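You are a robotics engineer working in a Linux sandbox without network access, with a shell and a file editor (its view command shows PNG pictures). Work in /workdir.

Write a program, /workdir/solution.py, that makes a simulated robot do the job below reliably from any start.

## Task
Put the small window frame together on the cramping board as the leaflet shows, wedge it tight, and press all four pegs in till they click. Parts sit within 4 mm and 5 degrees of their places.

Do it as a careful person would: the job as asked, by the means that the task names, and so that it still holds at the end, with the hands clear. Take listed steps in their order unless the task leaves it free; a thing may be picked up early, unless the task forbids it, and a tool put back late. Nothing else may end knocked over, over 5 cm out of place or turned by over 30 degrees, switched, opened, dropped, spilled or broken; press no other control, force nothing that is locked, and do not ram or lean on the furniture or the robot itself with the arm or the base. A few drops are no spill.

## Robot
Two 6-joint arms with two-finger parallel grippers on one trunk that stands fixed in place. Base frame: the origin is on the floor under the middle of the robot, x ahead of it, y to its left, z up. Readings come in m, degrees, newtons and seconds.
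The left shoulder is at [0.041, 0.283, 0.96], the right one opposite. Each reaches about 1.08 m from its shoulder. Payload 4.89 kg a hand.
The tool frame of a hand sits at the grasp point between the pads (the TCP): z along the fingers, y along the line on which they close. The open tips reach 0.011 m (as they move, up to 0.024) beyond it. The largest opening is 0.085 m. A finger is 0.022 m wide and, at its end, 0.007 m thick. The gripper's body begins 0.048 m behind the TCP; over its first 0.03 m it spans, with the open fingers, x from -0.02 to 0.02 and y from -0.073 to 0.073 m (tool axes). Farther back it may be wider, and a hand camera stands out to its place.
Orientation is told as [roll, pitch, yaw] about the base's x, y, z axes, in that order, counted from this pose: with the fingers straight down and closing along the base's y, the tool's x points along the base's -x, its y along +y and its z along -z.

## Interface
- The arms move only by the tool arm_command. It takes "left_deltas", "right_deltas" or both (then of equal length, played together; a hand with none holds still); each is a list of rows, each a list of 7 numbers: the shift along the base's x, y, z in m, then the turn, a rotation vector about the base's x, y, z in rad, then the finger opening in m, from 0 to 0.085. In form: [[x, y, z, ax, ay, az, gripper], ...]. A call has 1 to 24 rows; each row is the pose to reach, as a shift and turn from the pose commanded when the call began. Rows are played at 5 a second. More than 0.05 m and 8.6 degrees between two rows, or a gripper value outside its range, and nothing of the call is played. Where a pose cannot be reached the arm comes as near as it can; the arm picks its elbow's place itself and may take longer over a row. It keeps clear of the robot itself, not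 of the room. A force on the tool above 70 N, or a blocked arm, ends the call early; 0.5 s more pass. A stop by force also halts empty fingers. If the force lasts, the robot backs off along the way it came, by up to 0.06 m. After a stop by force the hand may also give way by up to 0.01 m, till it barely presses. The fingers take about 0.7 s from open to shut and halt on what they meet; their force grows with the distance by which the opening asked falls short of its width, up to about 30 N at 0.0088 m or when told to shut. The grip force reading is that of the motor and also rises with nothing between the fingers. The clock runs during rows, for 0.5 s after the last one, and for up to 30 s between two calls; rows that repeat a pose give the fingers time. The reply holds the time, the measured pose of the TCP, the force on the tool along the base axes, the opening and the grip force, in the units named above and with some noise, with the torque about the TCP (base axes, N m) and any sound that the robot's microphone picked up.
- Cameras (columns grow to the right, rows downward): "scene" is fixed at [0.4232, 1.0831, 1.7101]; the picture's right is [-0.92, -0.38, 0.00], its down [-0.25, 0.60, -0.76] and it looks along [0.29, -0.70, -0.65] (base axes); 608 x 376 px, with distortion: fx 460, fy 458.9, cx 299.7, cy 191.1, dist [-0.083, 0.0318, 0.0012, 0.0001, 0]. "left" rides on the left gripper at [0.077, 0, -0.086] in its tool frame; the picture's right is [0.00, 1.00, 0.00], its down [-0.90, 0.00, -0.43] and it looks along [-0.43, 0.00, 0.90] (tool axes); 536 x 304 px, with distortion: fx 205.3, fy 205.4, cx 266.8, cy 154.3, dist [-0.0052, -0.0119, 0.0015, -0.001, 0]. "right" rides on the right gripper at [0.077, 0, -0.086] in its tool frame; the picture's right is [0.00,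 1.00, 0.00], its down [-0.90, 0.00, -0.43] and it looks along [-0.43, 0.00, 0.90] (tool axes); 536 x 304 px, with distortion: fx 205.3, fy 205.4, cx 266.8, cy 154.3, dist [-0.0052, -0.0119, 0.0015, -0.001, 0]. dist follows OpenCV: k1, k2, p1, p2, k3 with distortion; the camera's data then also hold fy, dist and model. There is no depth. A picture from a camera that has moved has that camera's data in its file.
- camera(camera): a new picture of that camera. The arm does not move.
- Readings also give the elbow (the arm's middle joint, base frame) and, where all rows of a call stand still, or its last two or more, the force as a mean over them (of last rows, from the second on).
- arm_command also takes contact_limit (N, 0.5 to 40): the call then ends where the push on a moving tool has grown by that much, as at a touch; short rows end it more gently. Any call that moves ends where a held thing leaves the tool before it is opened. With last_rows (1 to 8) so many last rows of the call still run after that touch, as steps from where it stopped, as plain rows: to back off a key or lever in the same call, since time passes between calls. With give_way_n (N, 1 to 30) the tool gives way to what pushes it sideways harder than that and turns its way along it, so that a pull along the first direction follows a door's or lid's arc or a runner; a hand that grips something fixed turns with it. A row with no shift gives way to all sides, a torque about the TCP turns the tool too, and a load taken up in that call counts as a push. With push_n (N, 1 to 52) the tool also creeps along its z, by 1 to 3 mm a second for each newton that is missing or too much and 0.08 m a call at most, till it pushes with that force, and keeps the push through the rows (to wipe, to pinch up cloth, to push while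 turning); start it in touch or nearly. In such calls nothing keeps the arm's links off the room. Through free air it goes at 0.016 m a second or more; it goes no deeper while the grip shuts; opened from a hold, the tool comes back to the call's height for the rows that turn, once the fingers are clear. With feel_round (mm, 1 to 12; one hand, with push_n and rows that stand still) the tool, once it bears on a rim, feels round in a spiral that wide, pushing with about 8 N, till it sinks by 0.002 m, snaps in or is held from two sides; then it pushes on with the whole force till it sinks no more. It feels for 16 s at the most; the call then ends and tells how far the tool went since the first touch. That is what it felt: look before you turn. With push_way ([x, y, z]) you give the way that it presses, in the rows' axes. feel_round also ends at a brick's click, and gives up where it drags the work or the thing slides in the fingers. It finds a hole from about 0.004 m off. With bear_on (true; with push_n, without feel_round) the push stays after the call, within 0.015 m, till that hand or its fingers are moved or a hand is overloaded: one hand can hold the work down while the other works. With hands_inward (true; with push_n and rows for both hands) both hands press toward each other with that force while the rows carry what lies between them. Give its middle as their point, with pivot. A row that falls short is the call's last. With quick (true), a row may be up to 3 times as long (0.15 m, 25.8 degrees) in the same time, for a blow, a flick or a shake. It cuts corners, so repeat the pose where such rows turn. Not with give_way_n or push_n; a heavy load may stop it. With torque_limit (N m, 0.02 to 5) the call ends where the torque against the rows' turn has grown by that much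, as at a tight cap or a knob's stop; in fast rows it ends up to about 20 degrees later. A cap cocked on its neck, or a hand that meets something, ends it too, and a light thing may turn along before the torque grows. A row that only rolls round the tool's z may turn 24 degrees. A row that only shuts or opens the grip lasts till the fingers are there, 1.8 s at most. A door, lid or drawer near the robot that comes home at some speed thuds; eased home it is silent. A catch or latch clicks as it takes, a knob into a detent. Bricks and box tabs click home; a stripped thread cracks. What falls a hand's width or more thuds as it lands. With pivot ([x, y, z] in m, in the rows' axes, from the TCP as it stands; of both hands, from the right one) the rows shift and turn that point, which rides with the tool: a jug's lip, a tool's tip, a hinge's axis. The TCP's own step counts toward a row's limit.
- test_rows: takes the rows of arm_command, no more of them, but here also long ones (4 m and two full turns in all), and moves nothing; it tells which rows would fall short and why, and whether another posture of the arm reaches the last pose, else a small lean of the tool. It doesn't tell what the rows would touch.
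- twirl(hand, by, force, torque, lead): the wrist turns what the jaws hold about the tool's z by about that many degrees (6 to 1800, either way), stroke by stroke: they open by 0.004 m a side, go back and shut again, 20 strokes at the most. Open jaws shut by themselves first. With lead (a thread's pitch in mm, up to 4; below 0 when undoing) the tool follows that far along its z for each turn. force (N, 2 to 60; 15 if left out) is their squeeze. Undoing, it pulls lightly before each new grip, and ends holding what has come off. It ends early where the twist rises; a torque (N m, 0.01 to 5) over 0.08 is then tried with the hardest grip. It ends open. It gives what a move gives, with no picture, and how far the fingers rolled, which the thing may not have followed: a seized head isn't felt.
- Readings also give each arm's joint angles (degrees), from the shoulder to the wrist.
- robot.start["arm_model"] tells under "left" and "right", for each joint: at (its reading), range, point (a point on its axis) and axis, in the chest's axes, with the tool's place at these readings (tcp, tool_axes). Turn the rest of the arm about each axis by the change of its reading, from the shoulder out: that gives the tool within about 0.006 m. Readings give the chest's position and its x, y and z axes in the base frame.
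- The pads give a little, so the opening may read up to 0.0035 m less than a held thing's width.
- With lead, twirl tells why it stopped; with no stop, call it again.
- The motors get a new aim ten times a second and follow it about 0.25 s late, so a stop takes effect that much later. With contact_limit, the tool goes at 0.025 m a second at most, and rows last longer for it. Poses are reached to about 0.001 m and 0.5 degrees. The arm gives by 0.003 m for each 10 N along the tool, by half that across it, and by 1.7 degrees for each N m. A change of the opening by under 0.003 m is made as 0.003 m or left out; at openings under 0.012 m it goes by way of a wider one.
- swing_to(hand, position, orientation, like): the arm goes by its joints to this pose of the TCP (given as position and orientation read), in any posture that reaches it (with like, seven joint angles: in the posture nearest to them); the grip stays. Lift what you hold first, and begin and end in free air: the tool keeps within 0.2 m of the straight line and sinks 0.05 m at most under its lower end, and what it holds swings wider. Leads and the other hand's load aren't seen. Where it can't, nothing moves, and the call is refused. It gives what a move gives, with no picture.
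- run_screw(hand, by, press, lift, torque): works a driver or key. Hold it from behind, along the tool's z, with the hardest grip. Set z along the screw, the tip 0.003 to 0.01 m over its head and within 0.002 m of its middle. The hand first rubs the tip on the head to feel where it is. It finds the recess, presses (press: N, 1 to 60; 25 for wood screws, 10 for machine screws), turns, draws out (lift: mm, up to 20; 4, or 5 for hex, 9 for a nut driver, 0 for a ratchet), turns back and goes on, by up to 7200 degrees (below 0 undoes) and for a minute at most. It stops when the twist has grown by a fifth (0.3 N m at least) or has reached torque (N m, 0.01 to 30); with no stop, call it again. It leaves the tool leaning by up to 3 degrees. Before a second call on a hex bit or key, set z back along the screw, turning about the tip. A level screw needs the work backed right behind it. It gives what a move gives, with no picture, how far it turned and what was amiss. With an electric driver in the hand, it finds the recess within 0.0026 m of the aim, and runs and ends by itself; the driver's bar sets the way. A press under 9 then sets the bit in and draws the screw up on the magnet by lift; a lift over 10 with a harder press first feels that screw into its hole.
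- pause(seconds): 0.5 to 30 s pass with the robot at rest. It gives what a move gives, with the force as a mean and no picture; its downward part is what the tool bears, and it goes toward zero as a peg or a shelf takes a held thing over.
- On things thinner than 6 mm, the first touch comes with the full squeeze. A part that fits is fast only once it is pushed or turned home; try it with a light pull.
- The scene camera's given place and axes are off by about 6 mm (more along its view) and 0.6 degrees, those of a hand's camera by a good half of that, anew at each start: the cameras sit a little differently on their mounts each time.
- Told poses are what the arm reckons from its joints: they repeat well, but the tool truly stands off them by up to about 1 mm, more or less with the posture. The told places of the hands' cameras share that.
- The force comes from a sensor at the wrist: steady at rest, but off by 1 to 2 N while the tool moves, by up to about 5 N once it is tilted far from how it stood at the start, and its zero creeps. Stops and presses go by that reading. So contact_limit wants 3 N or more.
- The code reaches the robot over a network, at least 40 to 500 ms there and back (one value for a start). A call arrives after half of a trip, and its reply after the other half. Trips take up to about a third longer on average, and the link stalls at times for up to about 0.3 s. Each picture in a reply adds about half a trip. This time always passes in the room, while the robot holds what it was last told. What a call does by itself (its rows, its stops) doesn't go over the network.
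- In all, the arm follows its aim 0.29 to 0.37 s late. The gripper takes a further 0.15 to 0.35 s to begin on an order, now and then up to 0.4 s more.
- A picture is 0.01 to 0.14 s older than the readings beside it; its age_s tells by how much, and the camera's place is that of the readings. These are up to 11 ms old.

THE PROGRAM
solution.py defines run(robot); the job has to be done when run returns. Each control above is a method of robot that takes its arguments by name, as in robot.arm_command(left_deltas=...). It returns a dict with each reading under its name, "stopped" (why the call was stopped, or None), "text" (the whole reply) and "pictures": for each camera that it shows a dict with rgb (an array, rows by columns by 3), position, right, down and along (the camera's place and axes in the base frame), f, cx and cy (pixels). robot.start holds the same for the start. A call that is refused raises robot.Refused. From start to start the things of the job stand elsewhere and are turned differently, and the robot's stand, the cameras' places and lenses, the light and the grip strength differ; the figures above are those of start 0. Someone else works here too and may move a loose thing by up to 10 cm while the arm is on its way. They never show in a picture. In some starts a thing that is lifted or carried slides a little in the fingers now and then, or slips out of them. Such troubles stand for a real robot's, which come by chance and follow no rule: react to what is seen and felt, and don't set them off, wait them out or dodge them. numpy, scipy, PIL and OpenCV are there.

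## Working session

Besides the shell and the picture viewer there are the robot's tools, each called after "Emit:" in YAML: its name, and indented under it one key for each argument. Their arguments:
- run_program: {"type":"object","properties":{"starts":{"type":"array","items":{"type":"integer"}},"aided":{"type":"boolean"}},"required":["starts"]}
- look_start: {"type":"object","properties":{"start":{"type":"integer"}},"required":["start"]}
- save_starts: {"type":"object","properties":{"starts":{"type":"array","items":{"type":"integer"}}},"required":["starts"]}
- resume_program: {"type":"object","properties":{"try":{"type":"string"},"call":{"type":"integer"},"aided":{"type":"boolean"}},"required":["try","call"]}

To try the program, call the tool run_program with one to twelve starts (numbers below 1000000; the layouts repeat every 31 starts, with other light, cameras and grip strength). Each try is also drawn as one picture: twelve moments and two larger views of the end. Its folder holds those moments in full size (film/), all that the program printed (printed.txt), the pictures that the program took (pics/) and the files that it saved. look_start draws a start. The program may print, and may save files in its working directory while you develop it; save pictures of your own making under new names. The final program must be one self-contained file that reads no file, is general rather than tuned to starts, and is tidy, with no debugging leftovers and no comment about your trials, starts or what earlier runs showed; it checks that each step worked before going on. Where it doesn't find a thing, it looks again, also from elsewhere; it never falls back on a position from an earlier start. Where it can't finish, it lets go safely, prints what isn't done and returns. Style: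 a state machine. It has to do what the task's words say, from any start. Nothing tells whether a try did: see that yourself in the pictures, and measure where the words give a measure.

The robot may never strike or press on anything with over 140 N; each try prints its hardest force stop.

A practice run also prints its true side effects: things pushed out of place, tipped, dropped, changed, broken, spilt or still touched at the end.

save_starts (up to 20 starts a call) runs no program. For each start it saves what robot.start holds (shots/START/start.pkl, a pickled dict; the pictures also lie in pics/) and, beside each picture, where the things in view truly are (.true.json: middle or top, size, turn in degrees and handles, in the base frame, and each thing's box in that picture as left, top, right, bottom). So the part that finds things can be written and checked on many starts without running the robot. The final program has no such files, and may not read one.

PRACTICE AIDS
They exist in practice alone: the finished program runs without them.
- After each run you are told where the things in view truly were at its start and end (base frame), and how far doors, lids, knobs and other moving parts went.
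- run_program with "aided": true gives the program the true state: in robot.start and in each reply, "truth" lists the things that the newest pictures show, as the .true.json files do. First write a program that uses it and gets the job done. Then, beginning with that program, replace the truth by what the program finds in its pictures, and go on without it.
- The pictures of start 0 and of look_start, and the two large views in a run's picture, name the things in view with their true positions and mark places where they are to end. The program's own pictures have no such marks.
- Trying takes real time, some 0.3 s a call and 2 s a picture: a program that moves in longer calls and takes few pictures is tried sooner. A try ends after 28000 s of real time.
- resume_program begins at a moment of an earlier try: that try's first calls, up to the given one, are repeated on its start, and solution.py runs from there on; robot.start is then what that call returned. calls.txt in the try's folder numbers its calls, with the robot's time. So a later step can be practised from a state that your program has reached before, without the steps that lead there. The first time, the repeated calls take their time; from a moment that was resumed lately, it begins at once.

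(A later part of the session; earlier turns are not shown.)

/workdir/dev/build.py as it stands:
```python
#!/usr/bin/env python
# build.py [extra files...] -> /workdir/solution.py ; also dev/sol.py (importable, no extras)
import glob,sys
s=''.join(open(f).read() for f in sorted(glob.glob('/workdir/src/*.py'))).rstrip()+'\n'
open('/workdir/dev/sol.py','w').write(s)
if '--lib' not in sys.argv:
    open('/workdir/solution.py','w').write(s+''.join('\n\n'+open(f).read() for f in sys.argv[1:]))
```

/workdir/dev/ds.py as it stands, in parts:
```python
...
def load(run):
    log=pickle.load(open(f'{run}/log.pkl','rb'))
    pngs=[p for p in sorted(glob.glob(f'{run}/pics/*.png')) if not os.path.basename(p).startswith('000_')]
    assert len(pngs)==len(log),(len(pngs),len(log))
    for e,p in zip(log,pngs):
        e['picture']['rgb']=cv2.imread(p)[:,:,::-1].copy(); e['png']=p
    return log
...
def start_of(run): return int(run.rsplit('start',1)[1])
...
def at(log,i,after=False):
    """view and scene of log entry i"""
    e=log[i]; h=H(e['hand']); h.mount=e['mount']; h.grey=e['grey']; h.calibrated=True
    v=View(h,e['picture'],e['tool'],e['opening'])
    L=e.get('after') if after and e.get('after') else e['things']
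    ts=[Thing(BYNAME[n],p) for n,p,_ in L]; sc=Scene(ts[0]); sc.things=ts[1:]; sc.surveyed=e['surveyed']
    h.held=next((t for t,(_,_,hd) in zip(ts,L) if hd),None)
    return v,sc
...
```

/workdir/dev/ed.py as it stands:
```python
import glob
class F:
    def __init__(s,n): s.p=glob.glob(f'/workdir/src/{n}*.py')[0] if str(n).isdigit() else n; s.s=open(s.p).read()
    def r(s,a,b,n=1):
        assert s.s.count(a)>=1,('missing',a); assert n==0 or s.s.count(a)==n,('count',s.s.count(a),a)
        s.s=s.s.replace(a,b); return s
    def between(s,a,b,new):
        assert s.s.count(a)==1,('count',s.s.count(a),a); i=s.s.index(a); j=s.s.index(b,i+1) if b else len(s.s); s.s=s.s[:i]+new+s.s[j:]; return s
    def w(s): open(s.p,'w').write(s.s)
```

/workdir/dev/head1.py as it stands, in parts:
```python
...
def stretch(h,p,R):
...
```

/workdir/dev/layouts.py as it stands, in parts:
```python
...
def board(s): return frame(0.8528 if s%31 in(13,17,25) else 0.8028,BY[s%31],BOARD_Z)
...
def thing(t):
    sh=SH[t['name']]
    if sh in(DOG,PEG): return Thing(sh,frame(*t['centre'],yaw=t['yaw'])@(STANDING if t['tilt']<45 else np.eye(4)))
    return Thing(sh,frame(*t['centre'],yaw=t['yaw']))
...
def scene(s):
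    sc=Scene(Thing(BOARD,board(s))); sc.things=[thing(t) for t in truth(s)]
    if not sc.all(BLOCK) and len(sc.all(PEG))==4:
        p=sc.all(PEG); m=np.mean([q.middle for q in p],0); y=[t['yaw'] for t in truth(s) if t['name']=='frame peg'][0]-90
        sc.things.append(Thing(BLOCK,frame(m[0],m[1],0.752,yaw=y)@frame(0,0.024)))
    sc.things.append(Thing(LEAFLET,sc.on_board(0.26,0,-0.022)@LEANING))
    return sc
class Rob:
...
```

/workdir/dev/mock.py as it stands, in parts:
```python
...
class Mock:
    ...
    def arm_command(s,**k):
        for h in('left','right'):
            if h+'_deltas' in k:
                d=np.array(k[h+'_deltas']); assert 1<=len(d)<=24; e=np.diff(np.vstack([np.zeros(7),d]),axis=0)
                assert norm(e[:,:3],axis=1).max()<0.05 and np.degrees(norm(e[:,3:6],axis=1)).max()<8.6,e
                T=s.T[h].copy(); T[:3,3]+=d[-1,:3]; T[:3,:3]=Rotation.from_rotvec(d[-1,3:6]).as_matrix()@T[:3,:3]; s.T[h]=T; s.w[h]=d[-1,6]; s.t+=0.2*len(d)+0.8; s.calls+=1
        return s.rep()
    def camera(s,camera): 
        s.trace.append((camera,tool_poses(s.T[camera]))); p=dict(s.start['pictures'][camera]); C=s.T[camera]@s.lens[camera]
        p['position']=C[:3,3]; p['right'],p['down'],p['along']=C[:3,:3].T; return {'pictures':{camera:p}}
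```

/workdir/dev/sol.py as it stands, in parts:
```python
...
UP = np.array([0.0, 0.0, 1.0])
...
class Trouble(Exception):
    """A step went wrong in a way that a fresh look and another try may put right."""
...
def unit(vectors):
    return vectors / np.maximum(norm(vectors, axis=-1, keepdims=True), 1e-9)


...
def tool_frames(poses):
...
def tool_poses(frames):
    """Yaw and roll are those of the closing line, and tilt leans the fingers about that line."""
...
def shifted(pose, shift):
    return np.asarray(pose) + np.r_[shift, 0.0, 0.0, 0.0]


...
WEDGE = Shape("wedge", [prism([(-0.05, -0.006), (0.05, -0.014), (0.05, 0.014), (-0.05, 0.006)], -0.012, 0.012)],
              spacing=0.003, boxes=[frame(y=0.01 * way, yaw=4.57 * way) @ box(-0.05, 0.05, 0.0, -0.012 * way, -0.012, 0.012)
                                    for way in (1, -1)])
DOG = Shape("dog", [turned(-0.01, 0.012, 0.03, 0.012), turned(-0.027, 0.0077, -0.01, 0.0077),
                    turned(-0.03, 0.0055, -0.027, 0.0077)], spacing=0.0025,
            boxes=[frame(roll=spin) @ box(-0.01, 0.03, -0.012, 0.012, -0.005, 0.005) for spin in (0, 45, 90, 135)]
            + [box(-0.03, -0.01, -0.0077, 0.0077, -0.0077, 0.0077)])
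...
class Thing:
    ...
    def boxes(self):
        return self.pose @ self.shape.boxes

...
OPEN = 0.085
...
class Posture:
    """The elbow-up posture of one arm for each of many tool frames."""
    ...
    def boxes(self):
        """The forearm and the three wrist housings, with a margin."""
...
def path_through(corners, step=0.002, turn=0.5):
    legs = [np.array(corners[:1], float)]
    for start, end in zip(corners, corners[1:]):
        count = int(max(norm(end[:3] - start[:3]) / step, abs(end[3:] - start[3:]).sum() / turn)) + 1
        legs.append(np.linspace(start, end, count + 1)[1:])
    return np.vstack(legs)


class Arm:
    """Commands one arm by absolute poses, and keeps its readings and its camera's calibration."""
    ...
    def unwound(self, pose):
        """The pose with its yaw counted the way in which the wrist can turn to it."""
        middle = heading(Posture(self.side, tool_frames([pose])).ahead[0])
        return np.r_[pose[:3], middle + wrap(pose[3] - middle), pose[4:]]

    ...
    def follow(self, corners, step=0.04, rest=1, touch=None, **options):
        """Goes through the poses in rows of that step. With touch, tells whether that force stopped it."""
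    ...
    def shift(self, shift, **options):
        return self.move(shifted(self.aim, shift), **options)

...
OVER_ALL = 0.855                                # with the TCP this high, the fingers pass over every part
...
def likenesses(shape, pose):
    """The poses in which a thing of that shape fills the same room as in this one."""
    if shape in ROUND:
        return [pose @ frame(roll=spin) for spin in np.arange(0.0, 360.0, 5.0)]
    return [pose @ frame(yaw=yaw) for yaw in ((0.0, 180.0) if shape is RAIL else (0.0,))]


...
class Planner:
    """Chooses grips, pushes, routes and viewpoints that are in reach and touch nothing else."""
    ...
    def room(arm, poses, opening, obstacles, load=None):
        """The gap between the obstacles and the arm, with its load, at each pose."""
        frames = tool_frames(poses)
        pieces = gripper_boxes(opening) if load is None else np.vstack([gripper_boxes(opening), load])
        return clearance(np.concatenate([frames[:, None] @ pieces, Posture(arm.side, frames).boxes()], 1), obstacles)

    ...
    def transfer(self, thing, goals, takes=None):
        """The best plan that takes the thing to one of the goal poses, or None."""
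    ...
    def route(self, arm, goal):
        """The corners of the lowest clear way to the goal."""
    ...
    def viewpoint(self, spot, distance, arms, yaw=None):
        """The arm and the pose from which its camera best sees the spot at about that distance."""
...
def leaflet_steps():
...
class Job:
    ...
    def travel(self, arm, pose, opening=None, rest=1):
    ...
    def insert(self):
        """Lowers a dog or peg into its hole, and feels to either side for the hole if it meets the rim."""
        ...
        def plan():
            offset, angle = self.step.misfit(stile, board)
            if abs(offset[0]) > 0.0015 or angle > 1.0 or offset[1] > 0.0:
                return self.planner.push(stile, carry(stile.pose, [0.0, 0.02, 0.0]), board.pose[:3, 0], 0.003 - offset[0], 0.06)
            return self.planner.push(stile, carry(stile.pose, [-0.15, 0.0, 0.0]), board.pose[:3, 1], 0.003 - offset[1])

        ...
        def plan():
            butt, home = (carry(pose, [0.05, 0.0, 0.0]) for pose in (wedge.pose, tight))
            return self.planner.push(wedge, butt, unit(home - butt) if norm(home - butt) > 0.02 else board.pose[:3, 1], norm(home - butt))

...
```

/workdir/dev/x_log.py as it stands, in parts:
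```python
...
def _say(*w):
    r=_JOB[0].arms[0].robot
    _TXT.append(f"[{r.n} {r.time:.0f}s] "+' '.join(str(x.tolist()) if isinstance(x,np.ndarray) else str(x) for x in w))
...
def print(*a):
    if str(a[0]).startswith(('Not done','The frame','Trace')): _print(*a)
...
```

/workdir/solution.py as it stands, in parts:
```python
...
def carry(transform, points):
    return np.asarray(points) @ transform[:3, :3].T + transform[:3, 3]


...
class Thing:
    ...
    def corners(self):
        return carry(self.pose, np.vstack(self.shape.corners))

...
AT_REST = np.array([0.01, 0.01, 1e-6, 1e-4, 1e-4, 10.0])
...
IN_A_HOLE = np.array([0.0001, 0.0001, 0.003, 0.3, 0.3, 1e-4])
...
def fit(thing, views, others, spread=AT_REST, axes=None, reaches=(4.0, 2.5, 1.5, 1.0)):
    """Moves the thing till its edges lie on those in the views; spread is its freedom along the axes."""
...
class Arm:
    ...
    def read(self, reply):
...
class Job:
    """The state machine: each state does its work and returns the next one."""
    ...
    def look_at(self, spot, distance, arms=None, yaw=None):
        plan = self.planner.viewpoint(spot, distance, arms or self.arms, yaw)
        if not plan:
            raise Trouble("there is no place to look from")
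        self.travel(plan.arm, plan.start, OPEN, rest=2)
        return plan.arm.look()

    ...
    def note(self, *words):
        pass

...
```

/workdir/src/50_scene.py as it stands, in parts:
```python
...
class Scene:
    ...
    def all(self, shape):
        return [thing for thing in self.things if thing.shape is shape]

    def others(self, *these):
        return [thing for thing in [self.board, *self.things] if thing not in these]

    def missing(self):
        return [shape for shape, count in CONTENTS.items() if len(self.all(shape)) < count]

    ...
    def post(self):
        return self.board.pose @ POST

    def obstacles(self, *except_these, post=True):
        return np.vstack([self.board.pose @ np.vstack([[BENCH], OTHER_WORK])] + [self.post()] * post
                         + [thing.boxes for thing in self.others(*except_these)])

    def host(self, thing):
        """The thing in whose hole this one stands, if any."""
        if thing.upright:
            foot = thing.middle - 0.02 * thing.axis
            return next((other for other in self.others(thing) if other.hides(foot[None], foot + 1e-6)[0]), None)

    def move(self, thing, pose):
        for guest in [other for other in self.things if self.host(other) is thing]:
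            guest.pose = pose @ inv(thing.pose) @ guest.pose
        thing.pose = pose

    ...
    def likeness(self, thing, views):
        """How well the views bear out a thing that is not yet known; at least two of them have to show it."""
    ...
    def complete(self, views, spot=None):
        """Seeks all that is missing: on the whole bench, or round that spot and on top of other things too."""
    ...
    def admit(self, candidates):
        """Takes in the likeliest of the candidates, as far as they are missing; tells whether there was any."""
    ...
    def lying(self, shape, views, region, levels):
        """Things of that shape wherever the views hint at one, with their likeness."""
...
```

View /workdir/runs/016_start9/film.png

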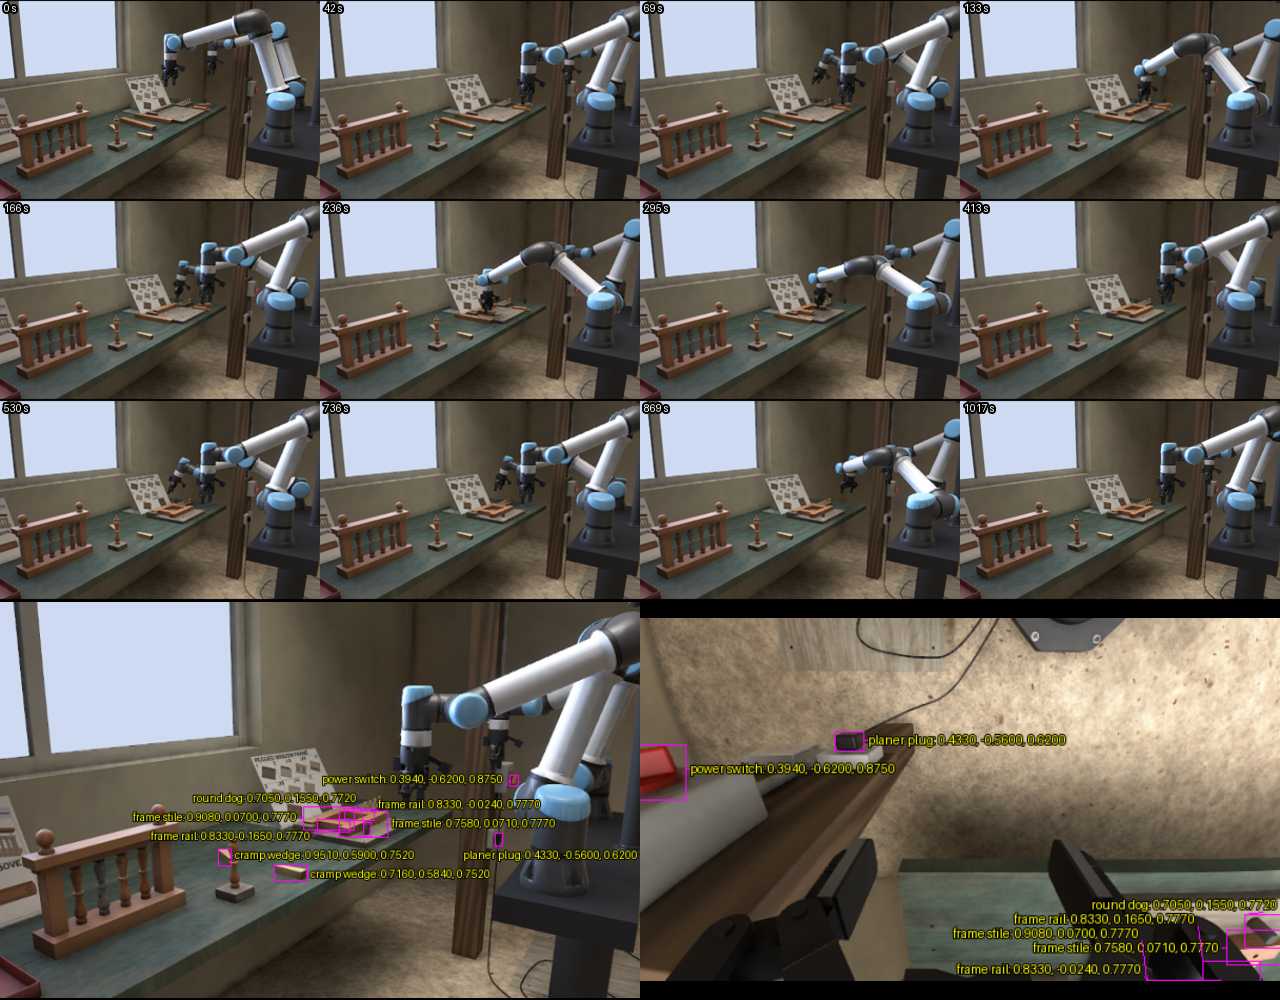

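```bash
cd /workdir && cat > dev/t_route.py <<'EOF'
from ds import *
def setup(run,i):
    log=load('/workdir/runs/'+run); v,sc=at(log,i,True)
    s=start_of(run); arms=[Arm(Rob(s%31),n) for n in('left','right')]
    for a in arms:
        mine=a.name==log[i]['hand']
        a.tool=v.tool if mine else tool_frames(a.home); a.aim=a.pose=a.unwound(tool_poses(a.tool))
        a.width=a.opening=v.opening if mine else OPEN
        if mine: me=a
    return log,v,sc,arms,me,Planner(sc,arms)
def why(pl,arm,goal,z=None):
    low = pl.scene.obstacles(arm.held, post=False); load = arm.grasp @ arm.held.shape.boxes if arm.held else None
    oth=[o for o in pl.arms if o is not arm][0]
    goal=arm.unwound(goal)
    for h in (0,.02,.05,.1,.15):
        zz=max(min(arm.aim[2],goal[2]),0 if arm.held else OVER_ALL)+h
        P=path_through([np.r_[p[:2],max(p[2],zz),p[3:]] for p in (arm.aim,goal)],.015,6.)
        po=Posture(arm.side,tool_frames(P))
        print(round(zz,3),'stretch',np.round([po.stretch[0],po.stretch.max(),po.stretch[-1]],3),'twist',np.round([po.twist[0],po.twist.max(),po.twist[-1]]),
          *[(n,np.round(1000*pl.room(arm,P,arm.opening,o,load)[[0,-1]]),round(1000*pl.room(arm,P,arm.opening,o,load).min())) for n,o in (('low',low),('post',pl.scene.post()),('arm',oth.boxes(oth.pose)))])
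if __name__=='__main__':
    log,v,sc,arms,me,pl=setup('016_start16',53)
    dog=[d for d in sc.all(DOG) if not d.upright][0]
    hole=sc.board.pose@leaflet_steps()[5].place
    p=pl.transfer(dog,likenesses(DOG,hole)); print(p.arm.name,np.round(p.start,3),np.round(p.end,3),np.round(me.aim,3))
    axis = tool_frames(p.start)[:3, 2]
    lookout = shifted(p.start, -axis * max(0.05, (p.start[2] - OVER_ALL) / axis[2])); why(pl,p.arm,lookout)
    for run,i,end in (('016_start6',66,[0.701, -0.198, 0.793, 69.965, 10.0, -0.0]),('016_start7',76,[0.707, -0.287, 0.794, -108.036, 25.0, 0.0]),('016_start7',80,[0.707, -0.287, 0.793, -108.005, 25.049, 0.058])):
        log,v,sc,arms,me,pl=setup(run,i); print(run,me.name,np.round(me.aim,3))
        me.held=min(sc.all(WEDGE),key=lambda t:norm(t.middle-me.aim[:3])); me.grasp=inv(me.tool)@me.held.pose; me.aim=shifted(me.aim,.02*UP)
        why(pl,me,shifted(end,.018*UP))
EOF
python dev/t_route.py
```

```text
right [  0.73   -0.388   0.771   1.174 -45.      0.   ] [ 0.689 -0.119  0.8   14.795 45.    -0.   ] [ 0.705 -0.388  0.869  2.103 15.221  0.075]
0.855 stretch [0.485 0.857 0.857] twist [12. 12.  5.] ('low', array([30., 30.]), 30) ('post', array([30., 30.]), 30) ('arm', array([30., 30.]), 30)
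0.875 stretch [0.486 0.86  0.86 ] twist [12. 12.  5.] ('low', array([30., 30.]), 30) ('post', array([30., 30.]), 30) ('arm', array([30., 30.]), 30)
0.905 stretch [0.494 0.866 0.866] twist [12. 12.  5.] ('low', array([30., 30.]), 30) ('post', array([30., 30.]), 30) ('arm', array([30., 30.]), 30)
0.955 stretch [0.512 0.878 0.878] twist [12. 12.  5.] ('low', array([30., 30.]), 30) ('post', array([30., 30.]), 30) ('arm', array([30., 30.]), 30)
1.005 stretch [0.534 0.893 0.893] twist [12. 12.  5.] ('low', array([30., 30.]), 30) ('post', array([30., 30.]), 30) ('arm', array([30., 30.]), 30)
016_start6 left [ 0.987  0.346  0.771 -8.699 10.148 -0.2  ]
0.791 stretch [0.781 0.804 0.804] twist [ 13. 108. 108.] ('low', array([20., 10.]), -23) ('post', array([30., 30.]), 30) ('arm', array([30., 30.]), 30)
0.811 stretch [0.782 0.804 0.804] twist [ 13. 108. 108.] ('low', array([30., 10.]), -12) ('post', array([30., 30.]), 30) ('arm', array([30., 30.]), 30)
0.841 stretch [0.786 0.808 0.808] twist [ 13. 108. 108.] ('low', array([30., 10.]), 8) ('post', array([30., 30.]), 30) ('arm', array([30., 30.]), 30)
0.891 stretch [0.794 0.817 0.817] twist [ 13. 108. 108.] ('low', array([30., 30.]), 30) ('post', array([30., 30.]), 30) ('arm', array([30., 30.]), 30)
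0.941 stretch [0.805 0.829 0.829] twist [ 13. 108. 108.] ('low', array([30., 30.]), 30) ('post', array([30., 30.]), 30) ('arm', array([30., 30.]), 30)
016_start7 left [7.26000e-01 3.82000e-01 7.71000e-01 1.38888e+02 2.51490e+01 5.80000e-02]
0.791 stretch [0.65  0.805 0.805] twist [139. 139.  73.] ('low', array([20.,  8.]), -20) ('post', array([30., 30.]), 30) ('arm', array([30., 30.]), 30)
0.811 stretch [0.653 0.805 0.805] twist [139. 139.  73.] ('low', array([30.,  8.]), -18) ('post', array([30., 30.]), 30) ('arm', array([30., 30.]), 30)
0.841 stretch [0.658 0.808 0.808] twist [139. 139.  73.] ('low', array([30., 10.]), 6) ('post', array([30., 30.]), 30) ('arm', array([30., 30.]), 30)
0.891 stretch [0.67  0.815 0.815] twist [139. 139.  73.] ('low', array([30., 30.]), 30) ('post', array([30., 30.]), 30) ('arm', array([30., 30.]), 30)
0.941 stretch [0.685 0.825 0.825] twist [139. 139.  73.] ('low', array([30., 30.]), 30) ('post', array([30., 30.]), 30) ('arm', array([30., 30.]), 30)
016_start7 left [ 0.809  0.231  0.771  3.531 25.259  0.172]
0.791 stretch [0.571 0.805 0.805] twist [ 8. 73. 73.] ('low', array([20.,  9.]), -24) ('post', array([30., 30.]), 30) ('arm', array([30., 30.]), 30)
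0.811 stretch [0.572 0.805 0.805] twist [ 8. 73. 73.] ('low', array([30.,  9.]), -13) ('post', array([30., 30.]), 30) ('arm', array([30., 30.]), 30)
0.841 stretch [0.574 0.808 0.808] twist [ 8. 73. 73.] ('low', array([30.,  9.]), 6) ('post', array([30., 30.]), 30) ('arm', array([30., 30.]), 30)
0.891 stretch [0.581 0.815 0.815] twist [ 8. 73. 73.] ('low', array([30., 30.]), 30) ('post', array([30., 30.]), 30) ('arm', array([30., 30.]), 30)
0.941 stretch [0.593 0.825 0.825] twist [ 8. 73. 73.] ('low', array([30., 30.]), 30) ('post', array([30., 30.]), 30) ('arm', array([30., 30.]), 30)
```

```bash
cd /workdir && python - <<'EOF'
import sys; sys.path.insert(0,'dev')
from ed import F
F(70).between('    def route(self, arm, goal):','    def viewpoint(','''    def route(self, arm, goal):
        """The poses of a clear way to the goal."""
        start, goal = arm.aim, arm.unwound(goal)
        middle, dice = (start + goal) / 2, np.random.default_rng(0)
        inward = middle[:3] + 0.12 * unit(np.array([0.55, 0.1 * arm.side, middle[2]]) - middle[:3])
        ways = [[], [np.r_[start[:3], goal[3:]]], [np.r_[goal[:3], start[3:]]], [np.r_[inward, start[3:]], np.r_[inward, goal[3:]]]]
        for first, last in [start, goal] + dice.normal(size=(25, 2, 6)) * [0.06, 0.1, 0.0, 15.0, 0.0, 0.0]:
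            ways += [[first], [last], [first, last]]
        for via, margin in itertools.product(ways, (0.018 if arm.held else 0.012, 0.009)):
            poses = self.raised(arm, path_through([start, *via, goal], 0.015, 6.0), margin)
            if poses is not None:
                return [*poses, goal]
        raise Trouble("there is no clear way for the arm")

    def raised(self, arm, poses, margin):
        """The way raised till it clears all things by that margin, or None. A load is kept low, lest it fall far."""
        low = self.scene.obstacles(arm.held, post=False)
        tall = np.vstack([self.scene.post()] + [other.boxes(other.pose) for other in self.arms if other is not arm])
        load = arm.grasp @ arm.held.shape.boxes if arm.held else None
        opening = max(arm.opening, min(arm.width, OPEN))

        def least_rise(is_enough):
            rise = np.zeros(len(poses))
            for step in 0.16 / 2.0 ** np.arange(7):
                rise += step * ~is_enough(poses + np.outer(rise + step - 0.0025, np.eye(6)[2]))
            return rise

        needed = poses[:, 2] + least_rise(lambda trial: self.room(arm, trial, opening, low, load) > margin)
        apart = abs(np.subtract.outer(*[np.arange(len(poses))] * 2))
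        heights = (needed - 0.008 * np.maximum(apart - 1, 0)).max(1)
        if not arm.held or self.scene.missing():
            spare = least_rise(lambda trial: ~Posture(arm.side, tool_frames(trial)).in_reach) - 0.005
            heights = np.maximum(heights, np.minimum(OVER_ALL + 0.02 * bool(arm.held), poses[:, 2] + spare))
        poses = np.c_[poses[:, :2], heights, poses[:, 3:]]
        if Posture(arm.side, tool_frames(poses[2:])).in_reach.all() and self.room(arm, poses, opening, tall, load).min() > 0.0005:
            return poses

''').w()
F(60).r('''    def boxes(self, pose):''','''    def within_reach(self, pose, shift):
        """The pose moved by as much of the shift as is in reach."""
        poses = pose + np.outer(np.linspace(0.0, 1.0, 21), np.r_[shift, 0.0, 0.0, 0.0])
        return poses[Posture(self.side, tool_frames(poses[1:])).in_reach.cumprod().sum()]

    def above(self, pose, height=0.84):
        return self.within_reach(pose, max(height - pose[2], 0.0) * UP)

    def boxes(self, pose):''').w()
F(80).r('''            lookout = shifted(plan.start, -axis * max(0.05, (plan.start[2] - OVER_ALL) / axis[2]))
            self.travel(plan.arm, lookout, OPEN, rest=2)
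''','''            lookout = plan.arm.within_reach(plan.start, -axis * max(0.05, (plan.start[2] - OVER_ALL) / axis[2]))
            self.travel(plan.arm, plan.arm.above(lookout, OVER_ALL), OPEN, rest=2)
''').r('''self.travel(arm, np.r_[plan.start[:2], max(plan.start[2], OVER_ALL - 0.015), plan.start[3:]])''','self.travel(arm, arm.above(plan.start))').r('''arm.follow([back, np.r_[back[:2], max(back[2], OVER_ALL - 0.015), back[3:]]], step=0.015, rest=0)''','arm.follow([back, arm.above(back)], step=0.015, rest=0)').r('''        arm.shift(-0.03 * arm.tool[:3, 2], step=0.015, rest=0)
''','''        arm.move(arm.within_reach(arm.aim, -0.03 * arm.tool[:3, 2]), step=0.015, rest=0)
''').w()
EOF
python dev/build.py --lib && cat > /tmp/t.py <<'EOF'
import sys; sys.path.insert(0,'/workdir/dev')
from t_route import *
np.set_printoptions(suppress=True,linewidth=200)
for run,i,end in (('016_start6',66,[0.701, -0.198, 0.793, 69.965, 10.0, -0.0]),('016_start7',76,[0.707, -0.287, 0.794, -108.036, 25.0, 0.0]),('016_start7',80,[0.707, -0.287, 0.793, -108.005, 25.049, 0.058]),('016_start9',51,[0.704, 0.154, 0.805+.016, 34.229, 10.0, 0.0])):
    log,v,sc,arms,me,pl=setup(run,i); print(run,me.name,np.round(me.aim,3))
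    me.held=min(sc.all(WEDGE)+sc.all(DOG),key=lambda t:norm(t.middle-me.aim[:3])); me.grasp=inv(me.tool)@me.held.pose; me.aim=shifted(me.aim,.02*UP)
    t=time.time(); r=np.array(pl.route(me,shifted(end,.018*UP))); print(time.time()-t,len(r)); print(np.round(r[::3,:3].T*1000).astype(int))
    me.held=None; t=time.time(); r=np.array(pl.route(me,me.home)); print(time.time()-t,len(r)); print(np.round(r[::3,:3].T*1000).astype(int))
EOF
python /tmp/t.py
```

```text
016_start6 left [ 0.987  0.346  0.771 -8.699 10.148 -0.2  ]
0.04325366020202637 44
[[ 987  967  946  926  906  885  865  844  824  803  783  762  742  721  701]
 [ 346  308  269  230  191  152  113   74   35   -4  -42  -81 -120 -159 -198]
 [ 791  793  794  811  835  841  843  844  843  843  843  852  853  853  853]]
0.034807443618774414 43
[[987 945 903 861 818 776 734 692 649 607 565 523 480 438 410]
 [346 354 362 369 377 384 392 400 407 415 422 430 437 445 450]
 [855 855 855 855 855 857 869 882 894 906 919 931 944 956 960]]
016_start7 left [  0.726   0.382   0.771 138.888  25.149   0.058]
0.039569854736328125 47
[[ 726  725  724  723  721  720  719  717  716  715  713  712  711  710  708  707]
 [ 382  338  293  248  204  159  114   70   25  -19  -64 -109 -153 -198 -242 -287]
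 [ 791  793  794  796  797  798  812  834  843  851  850  851  853  855  854  854]]
0.023633241653442383 30
[[726 693 659 625 591 557 523 489 455 421]
 [382 389 397 404 411 418 426 433 440 448]
 [855 855 855 855 869 887 906 924 942 960]]
016_start7 left [ 0.809  0.231  0.771  3.531 25.259  0.172]
0.030956268310546875 38
[[ 809  801  792  784  775  767  758  750  741  733  724  716  707]
 [ 231  188  145  101   58   15  -28  -71 -114 -158 -201 -244 -287]
 [ 792  793  803  827  843  842  844  851  852  854  855  855  854]]
0.024028301239013672 35
[[809 773 737 700 664 628 591 555 519 483 446 410]
 [231 251 271 291 311 330 350 370 390 410 430 450]
 [855 855 855 855 858 873 888 904 919 934 950 960]]
016_start9 right [  0.793  -0.414   0.803 -74.9     9.717   0.052]
0.03966379165649414 41
[[ 793  786  779  772  766  759  752  745  738  731  725  718  711  704]
 [-414 -370 -326 -283 -239 -195 -152 -108  -64  -21   23   67  110  154]
 [ 823  825  826  827  828  830  851  875  875  874  875  874  875  865]]
0.17091584205627441 45
[[ 793  752  711  670  629  588  547  506  465  424  410  410  410  410  410]
 [-414 -409 -404 -400 -395 -390 -386 -381 -376 -372 -370 -370 -370 -370 -370]
 [ 855  855  857  872  887  901  916  931  945  960  960  960  960  960  960]]
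```

```bash
cd /workdir && python - <<'EOF'
import sys; sys.path.insert(0,'dev')
from ed import F
F(80).r('''        arm.follow(corners, rest=rest)
''','''        arm.follow(corners, step=0.015 if arm.held else 0.04, rest=rest)
''').r('''                scene.complete(views, spot)
                if not scene.missing():
''','''                for thing in scene.complete(views, spot):
                    self.confirm(thing)
                if not scene.missing():
''').r('''    def approach(self, thing, make_plan, *mates):''','''    def confirm(self, thing):
        """Keeps a new find only if fresh views bear it out."""
        scene = self.scene
        scene.things.remove(thing)
        if self.planner.viewpoint(thing.middle, 0.17, self.arms):
            views = [self.look_at(thing.middle, 0.17, yaw=yaw) for yaw in (-40.0, 40.0)]
            fit(thing, views, scene.others(), IN_A_HOLE if scene.host(thing) else AT_REST)
            self.note("confirm", thing.shape.name, np.round(thing.middle, 3), round(scene.likeness(thing, views), 2))
            if scene.admit([(scene.likeness(thing, views), thing)]):
                return
        scene.phantoms.append(thing)

    def approach(self, thing, make_plan, *mates):''').w()
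F(50).r('''        self.things = []
        self.last_loss''','''        self.things, self.phantoms = [], []
        self.last_loss''').r('''        """Seeks all that is missing: on the whole bench, or round that spot and on top of other things too."""
        region, levels =''','''        """Seeks what is missing on the whole bench, or round that spot and on top of other things too; returns its finds."""
        known, region, levels = len(self.things),''').r('''self.admit(self.lying(shape, views, region, levels)):
                pass
''','''self.admit(self.lying(shape, views, region, levels)):
                pass
        return self.things[known:]
''').r('''        return np.average(shares, weights=shown)
''','''        doubts = sum(other.shape is thing.shape and norm(other.middle - thing.middle) < 0.015 for other in self.phantoms)
        return np.average(shares, weights=shown) - 0.1 * doubts
''').w()
F('/workdir/dev/ds.py').r("if not os.path.basename(p).startswith('000_')]","if not os.path.basename(p).startswith('000_') and 'scene' not in os.path.basename(p)]").w()
EOF
cat > dev/x_drop.py <<'EOF'
_DROP=dict(p={'stile':.3,'rail':.3,'wedge':.4,'dog':.5,'peg':.4},left=None,n=0)
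_carry=Job.carry_over
def _c(self,hover):
    if 'rng' not in _DROP: _DROP['rng']=np.random.default_rng(int(abs(self.arms[0].robot.start['pictures']['left']['rgb'].astype(int).sum())))
    rng=_DROP['rng']; arm=self.plan.arm
    if rng.random()<_DROP['p'][arm.held.shape.name] and self.step.tries<4:
        _DROP['left']=rng.uniform(0.05,0.95)*(norm((self.plan.end-arm.aim)[:2])+.06)
    try: return _carry(self,hover)
    finally: _DROP['left']=None
Job.carry_over=_c
_cmd=Arm.command
def _command(self,rows,**o):
    if _DROP['left'] is not None and self.held:
        rows=np.array(rows); gone=np.cumsum(norm(np.diff(np.vstack([np.zeros(6),rows])[:,:3],axis=0),axis=1))
        if gone[-1]<_DROP['left']: _DROP['left']-=gone[-1]
        else:
            k=int(np.searchsorted(gone,_DROP['left'])); _DROP['left']=None
            rows=rows[:k+3]
            rep=self.robot.arm_command(**{self.name+'_deltas':[[*map(float,r),self.opening if i<k else min(OPEN,self.width+.008)] for i,r in enumerate(rows)]})
            self.read(rep); self.aim=self.pose; self.opening=min(OPEN,self.width); at=self.held.middle.copy(); low=self.held.corners[:,2].min()
            self.robot.pause(seconds=3.0)
            tr=self.robot.camera(camera='scene').get('truth') or []
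            known=[t for t in _JOB[0].scene.things if t is not self.held]
            new=[(t['name'],t['centre'],t['yaw'],t['tilt']) for t in tr if self.held.shape.name in t['name'] and not any(norm(o.middle-t['centre'])<.006 for o in known)]
            b=inv(_JOB[0].scene.board.pose)
            _say('  DROP',self.held.shape.name,np.round(carry(b,at),3),'bottom',round(low,3),'->',[(np.round(carry(b,c),3).tolist(),y,t) for _,c,y,t in new])
            raise Trouble('the part slipped from the fingers')
    return _cmd(self,rows,**o)
Arm.command=_command
EOF
python dev/build.py dev/x_log.py dev/x_drop.py && python -c "import ast;ast.parse(open('solution.py').read())" && grep -n "known, region" -A3 src/50_scene.py
```

```text
197:        known, region, levels = len(self.things), REACH + self.board.middle[:2], LEVELS[:1]
198-        if spot is not None:
199-            region, levels = np.clip(spot[:2] + [[-0.22], [0.22]], *region), LEVELS
200-            views = [view for view in views if norm((view.eye - spot)[:2]) < 0.35]
```

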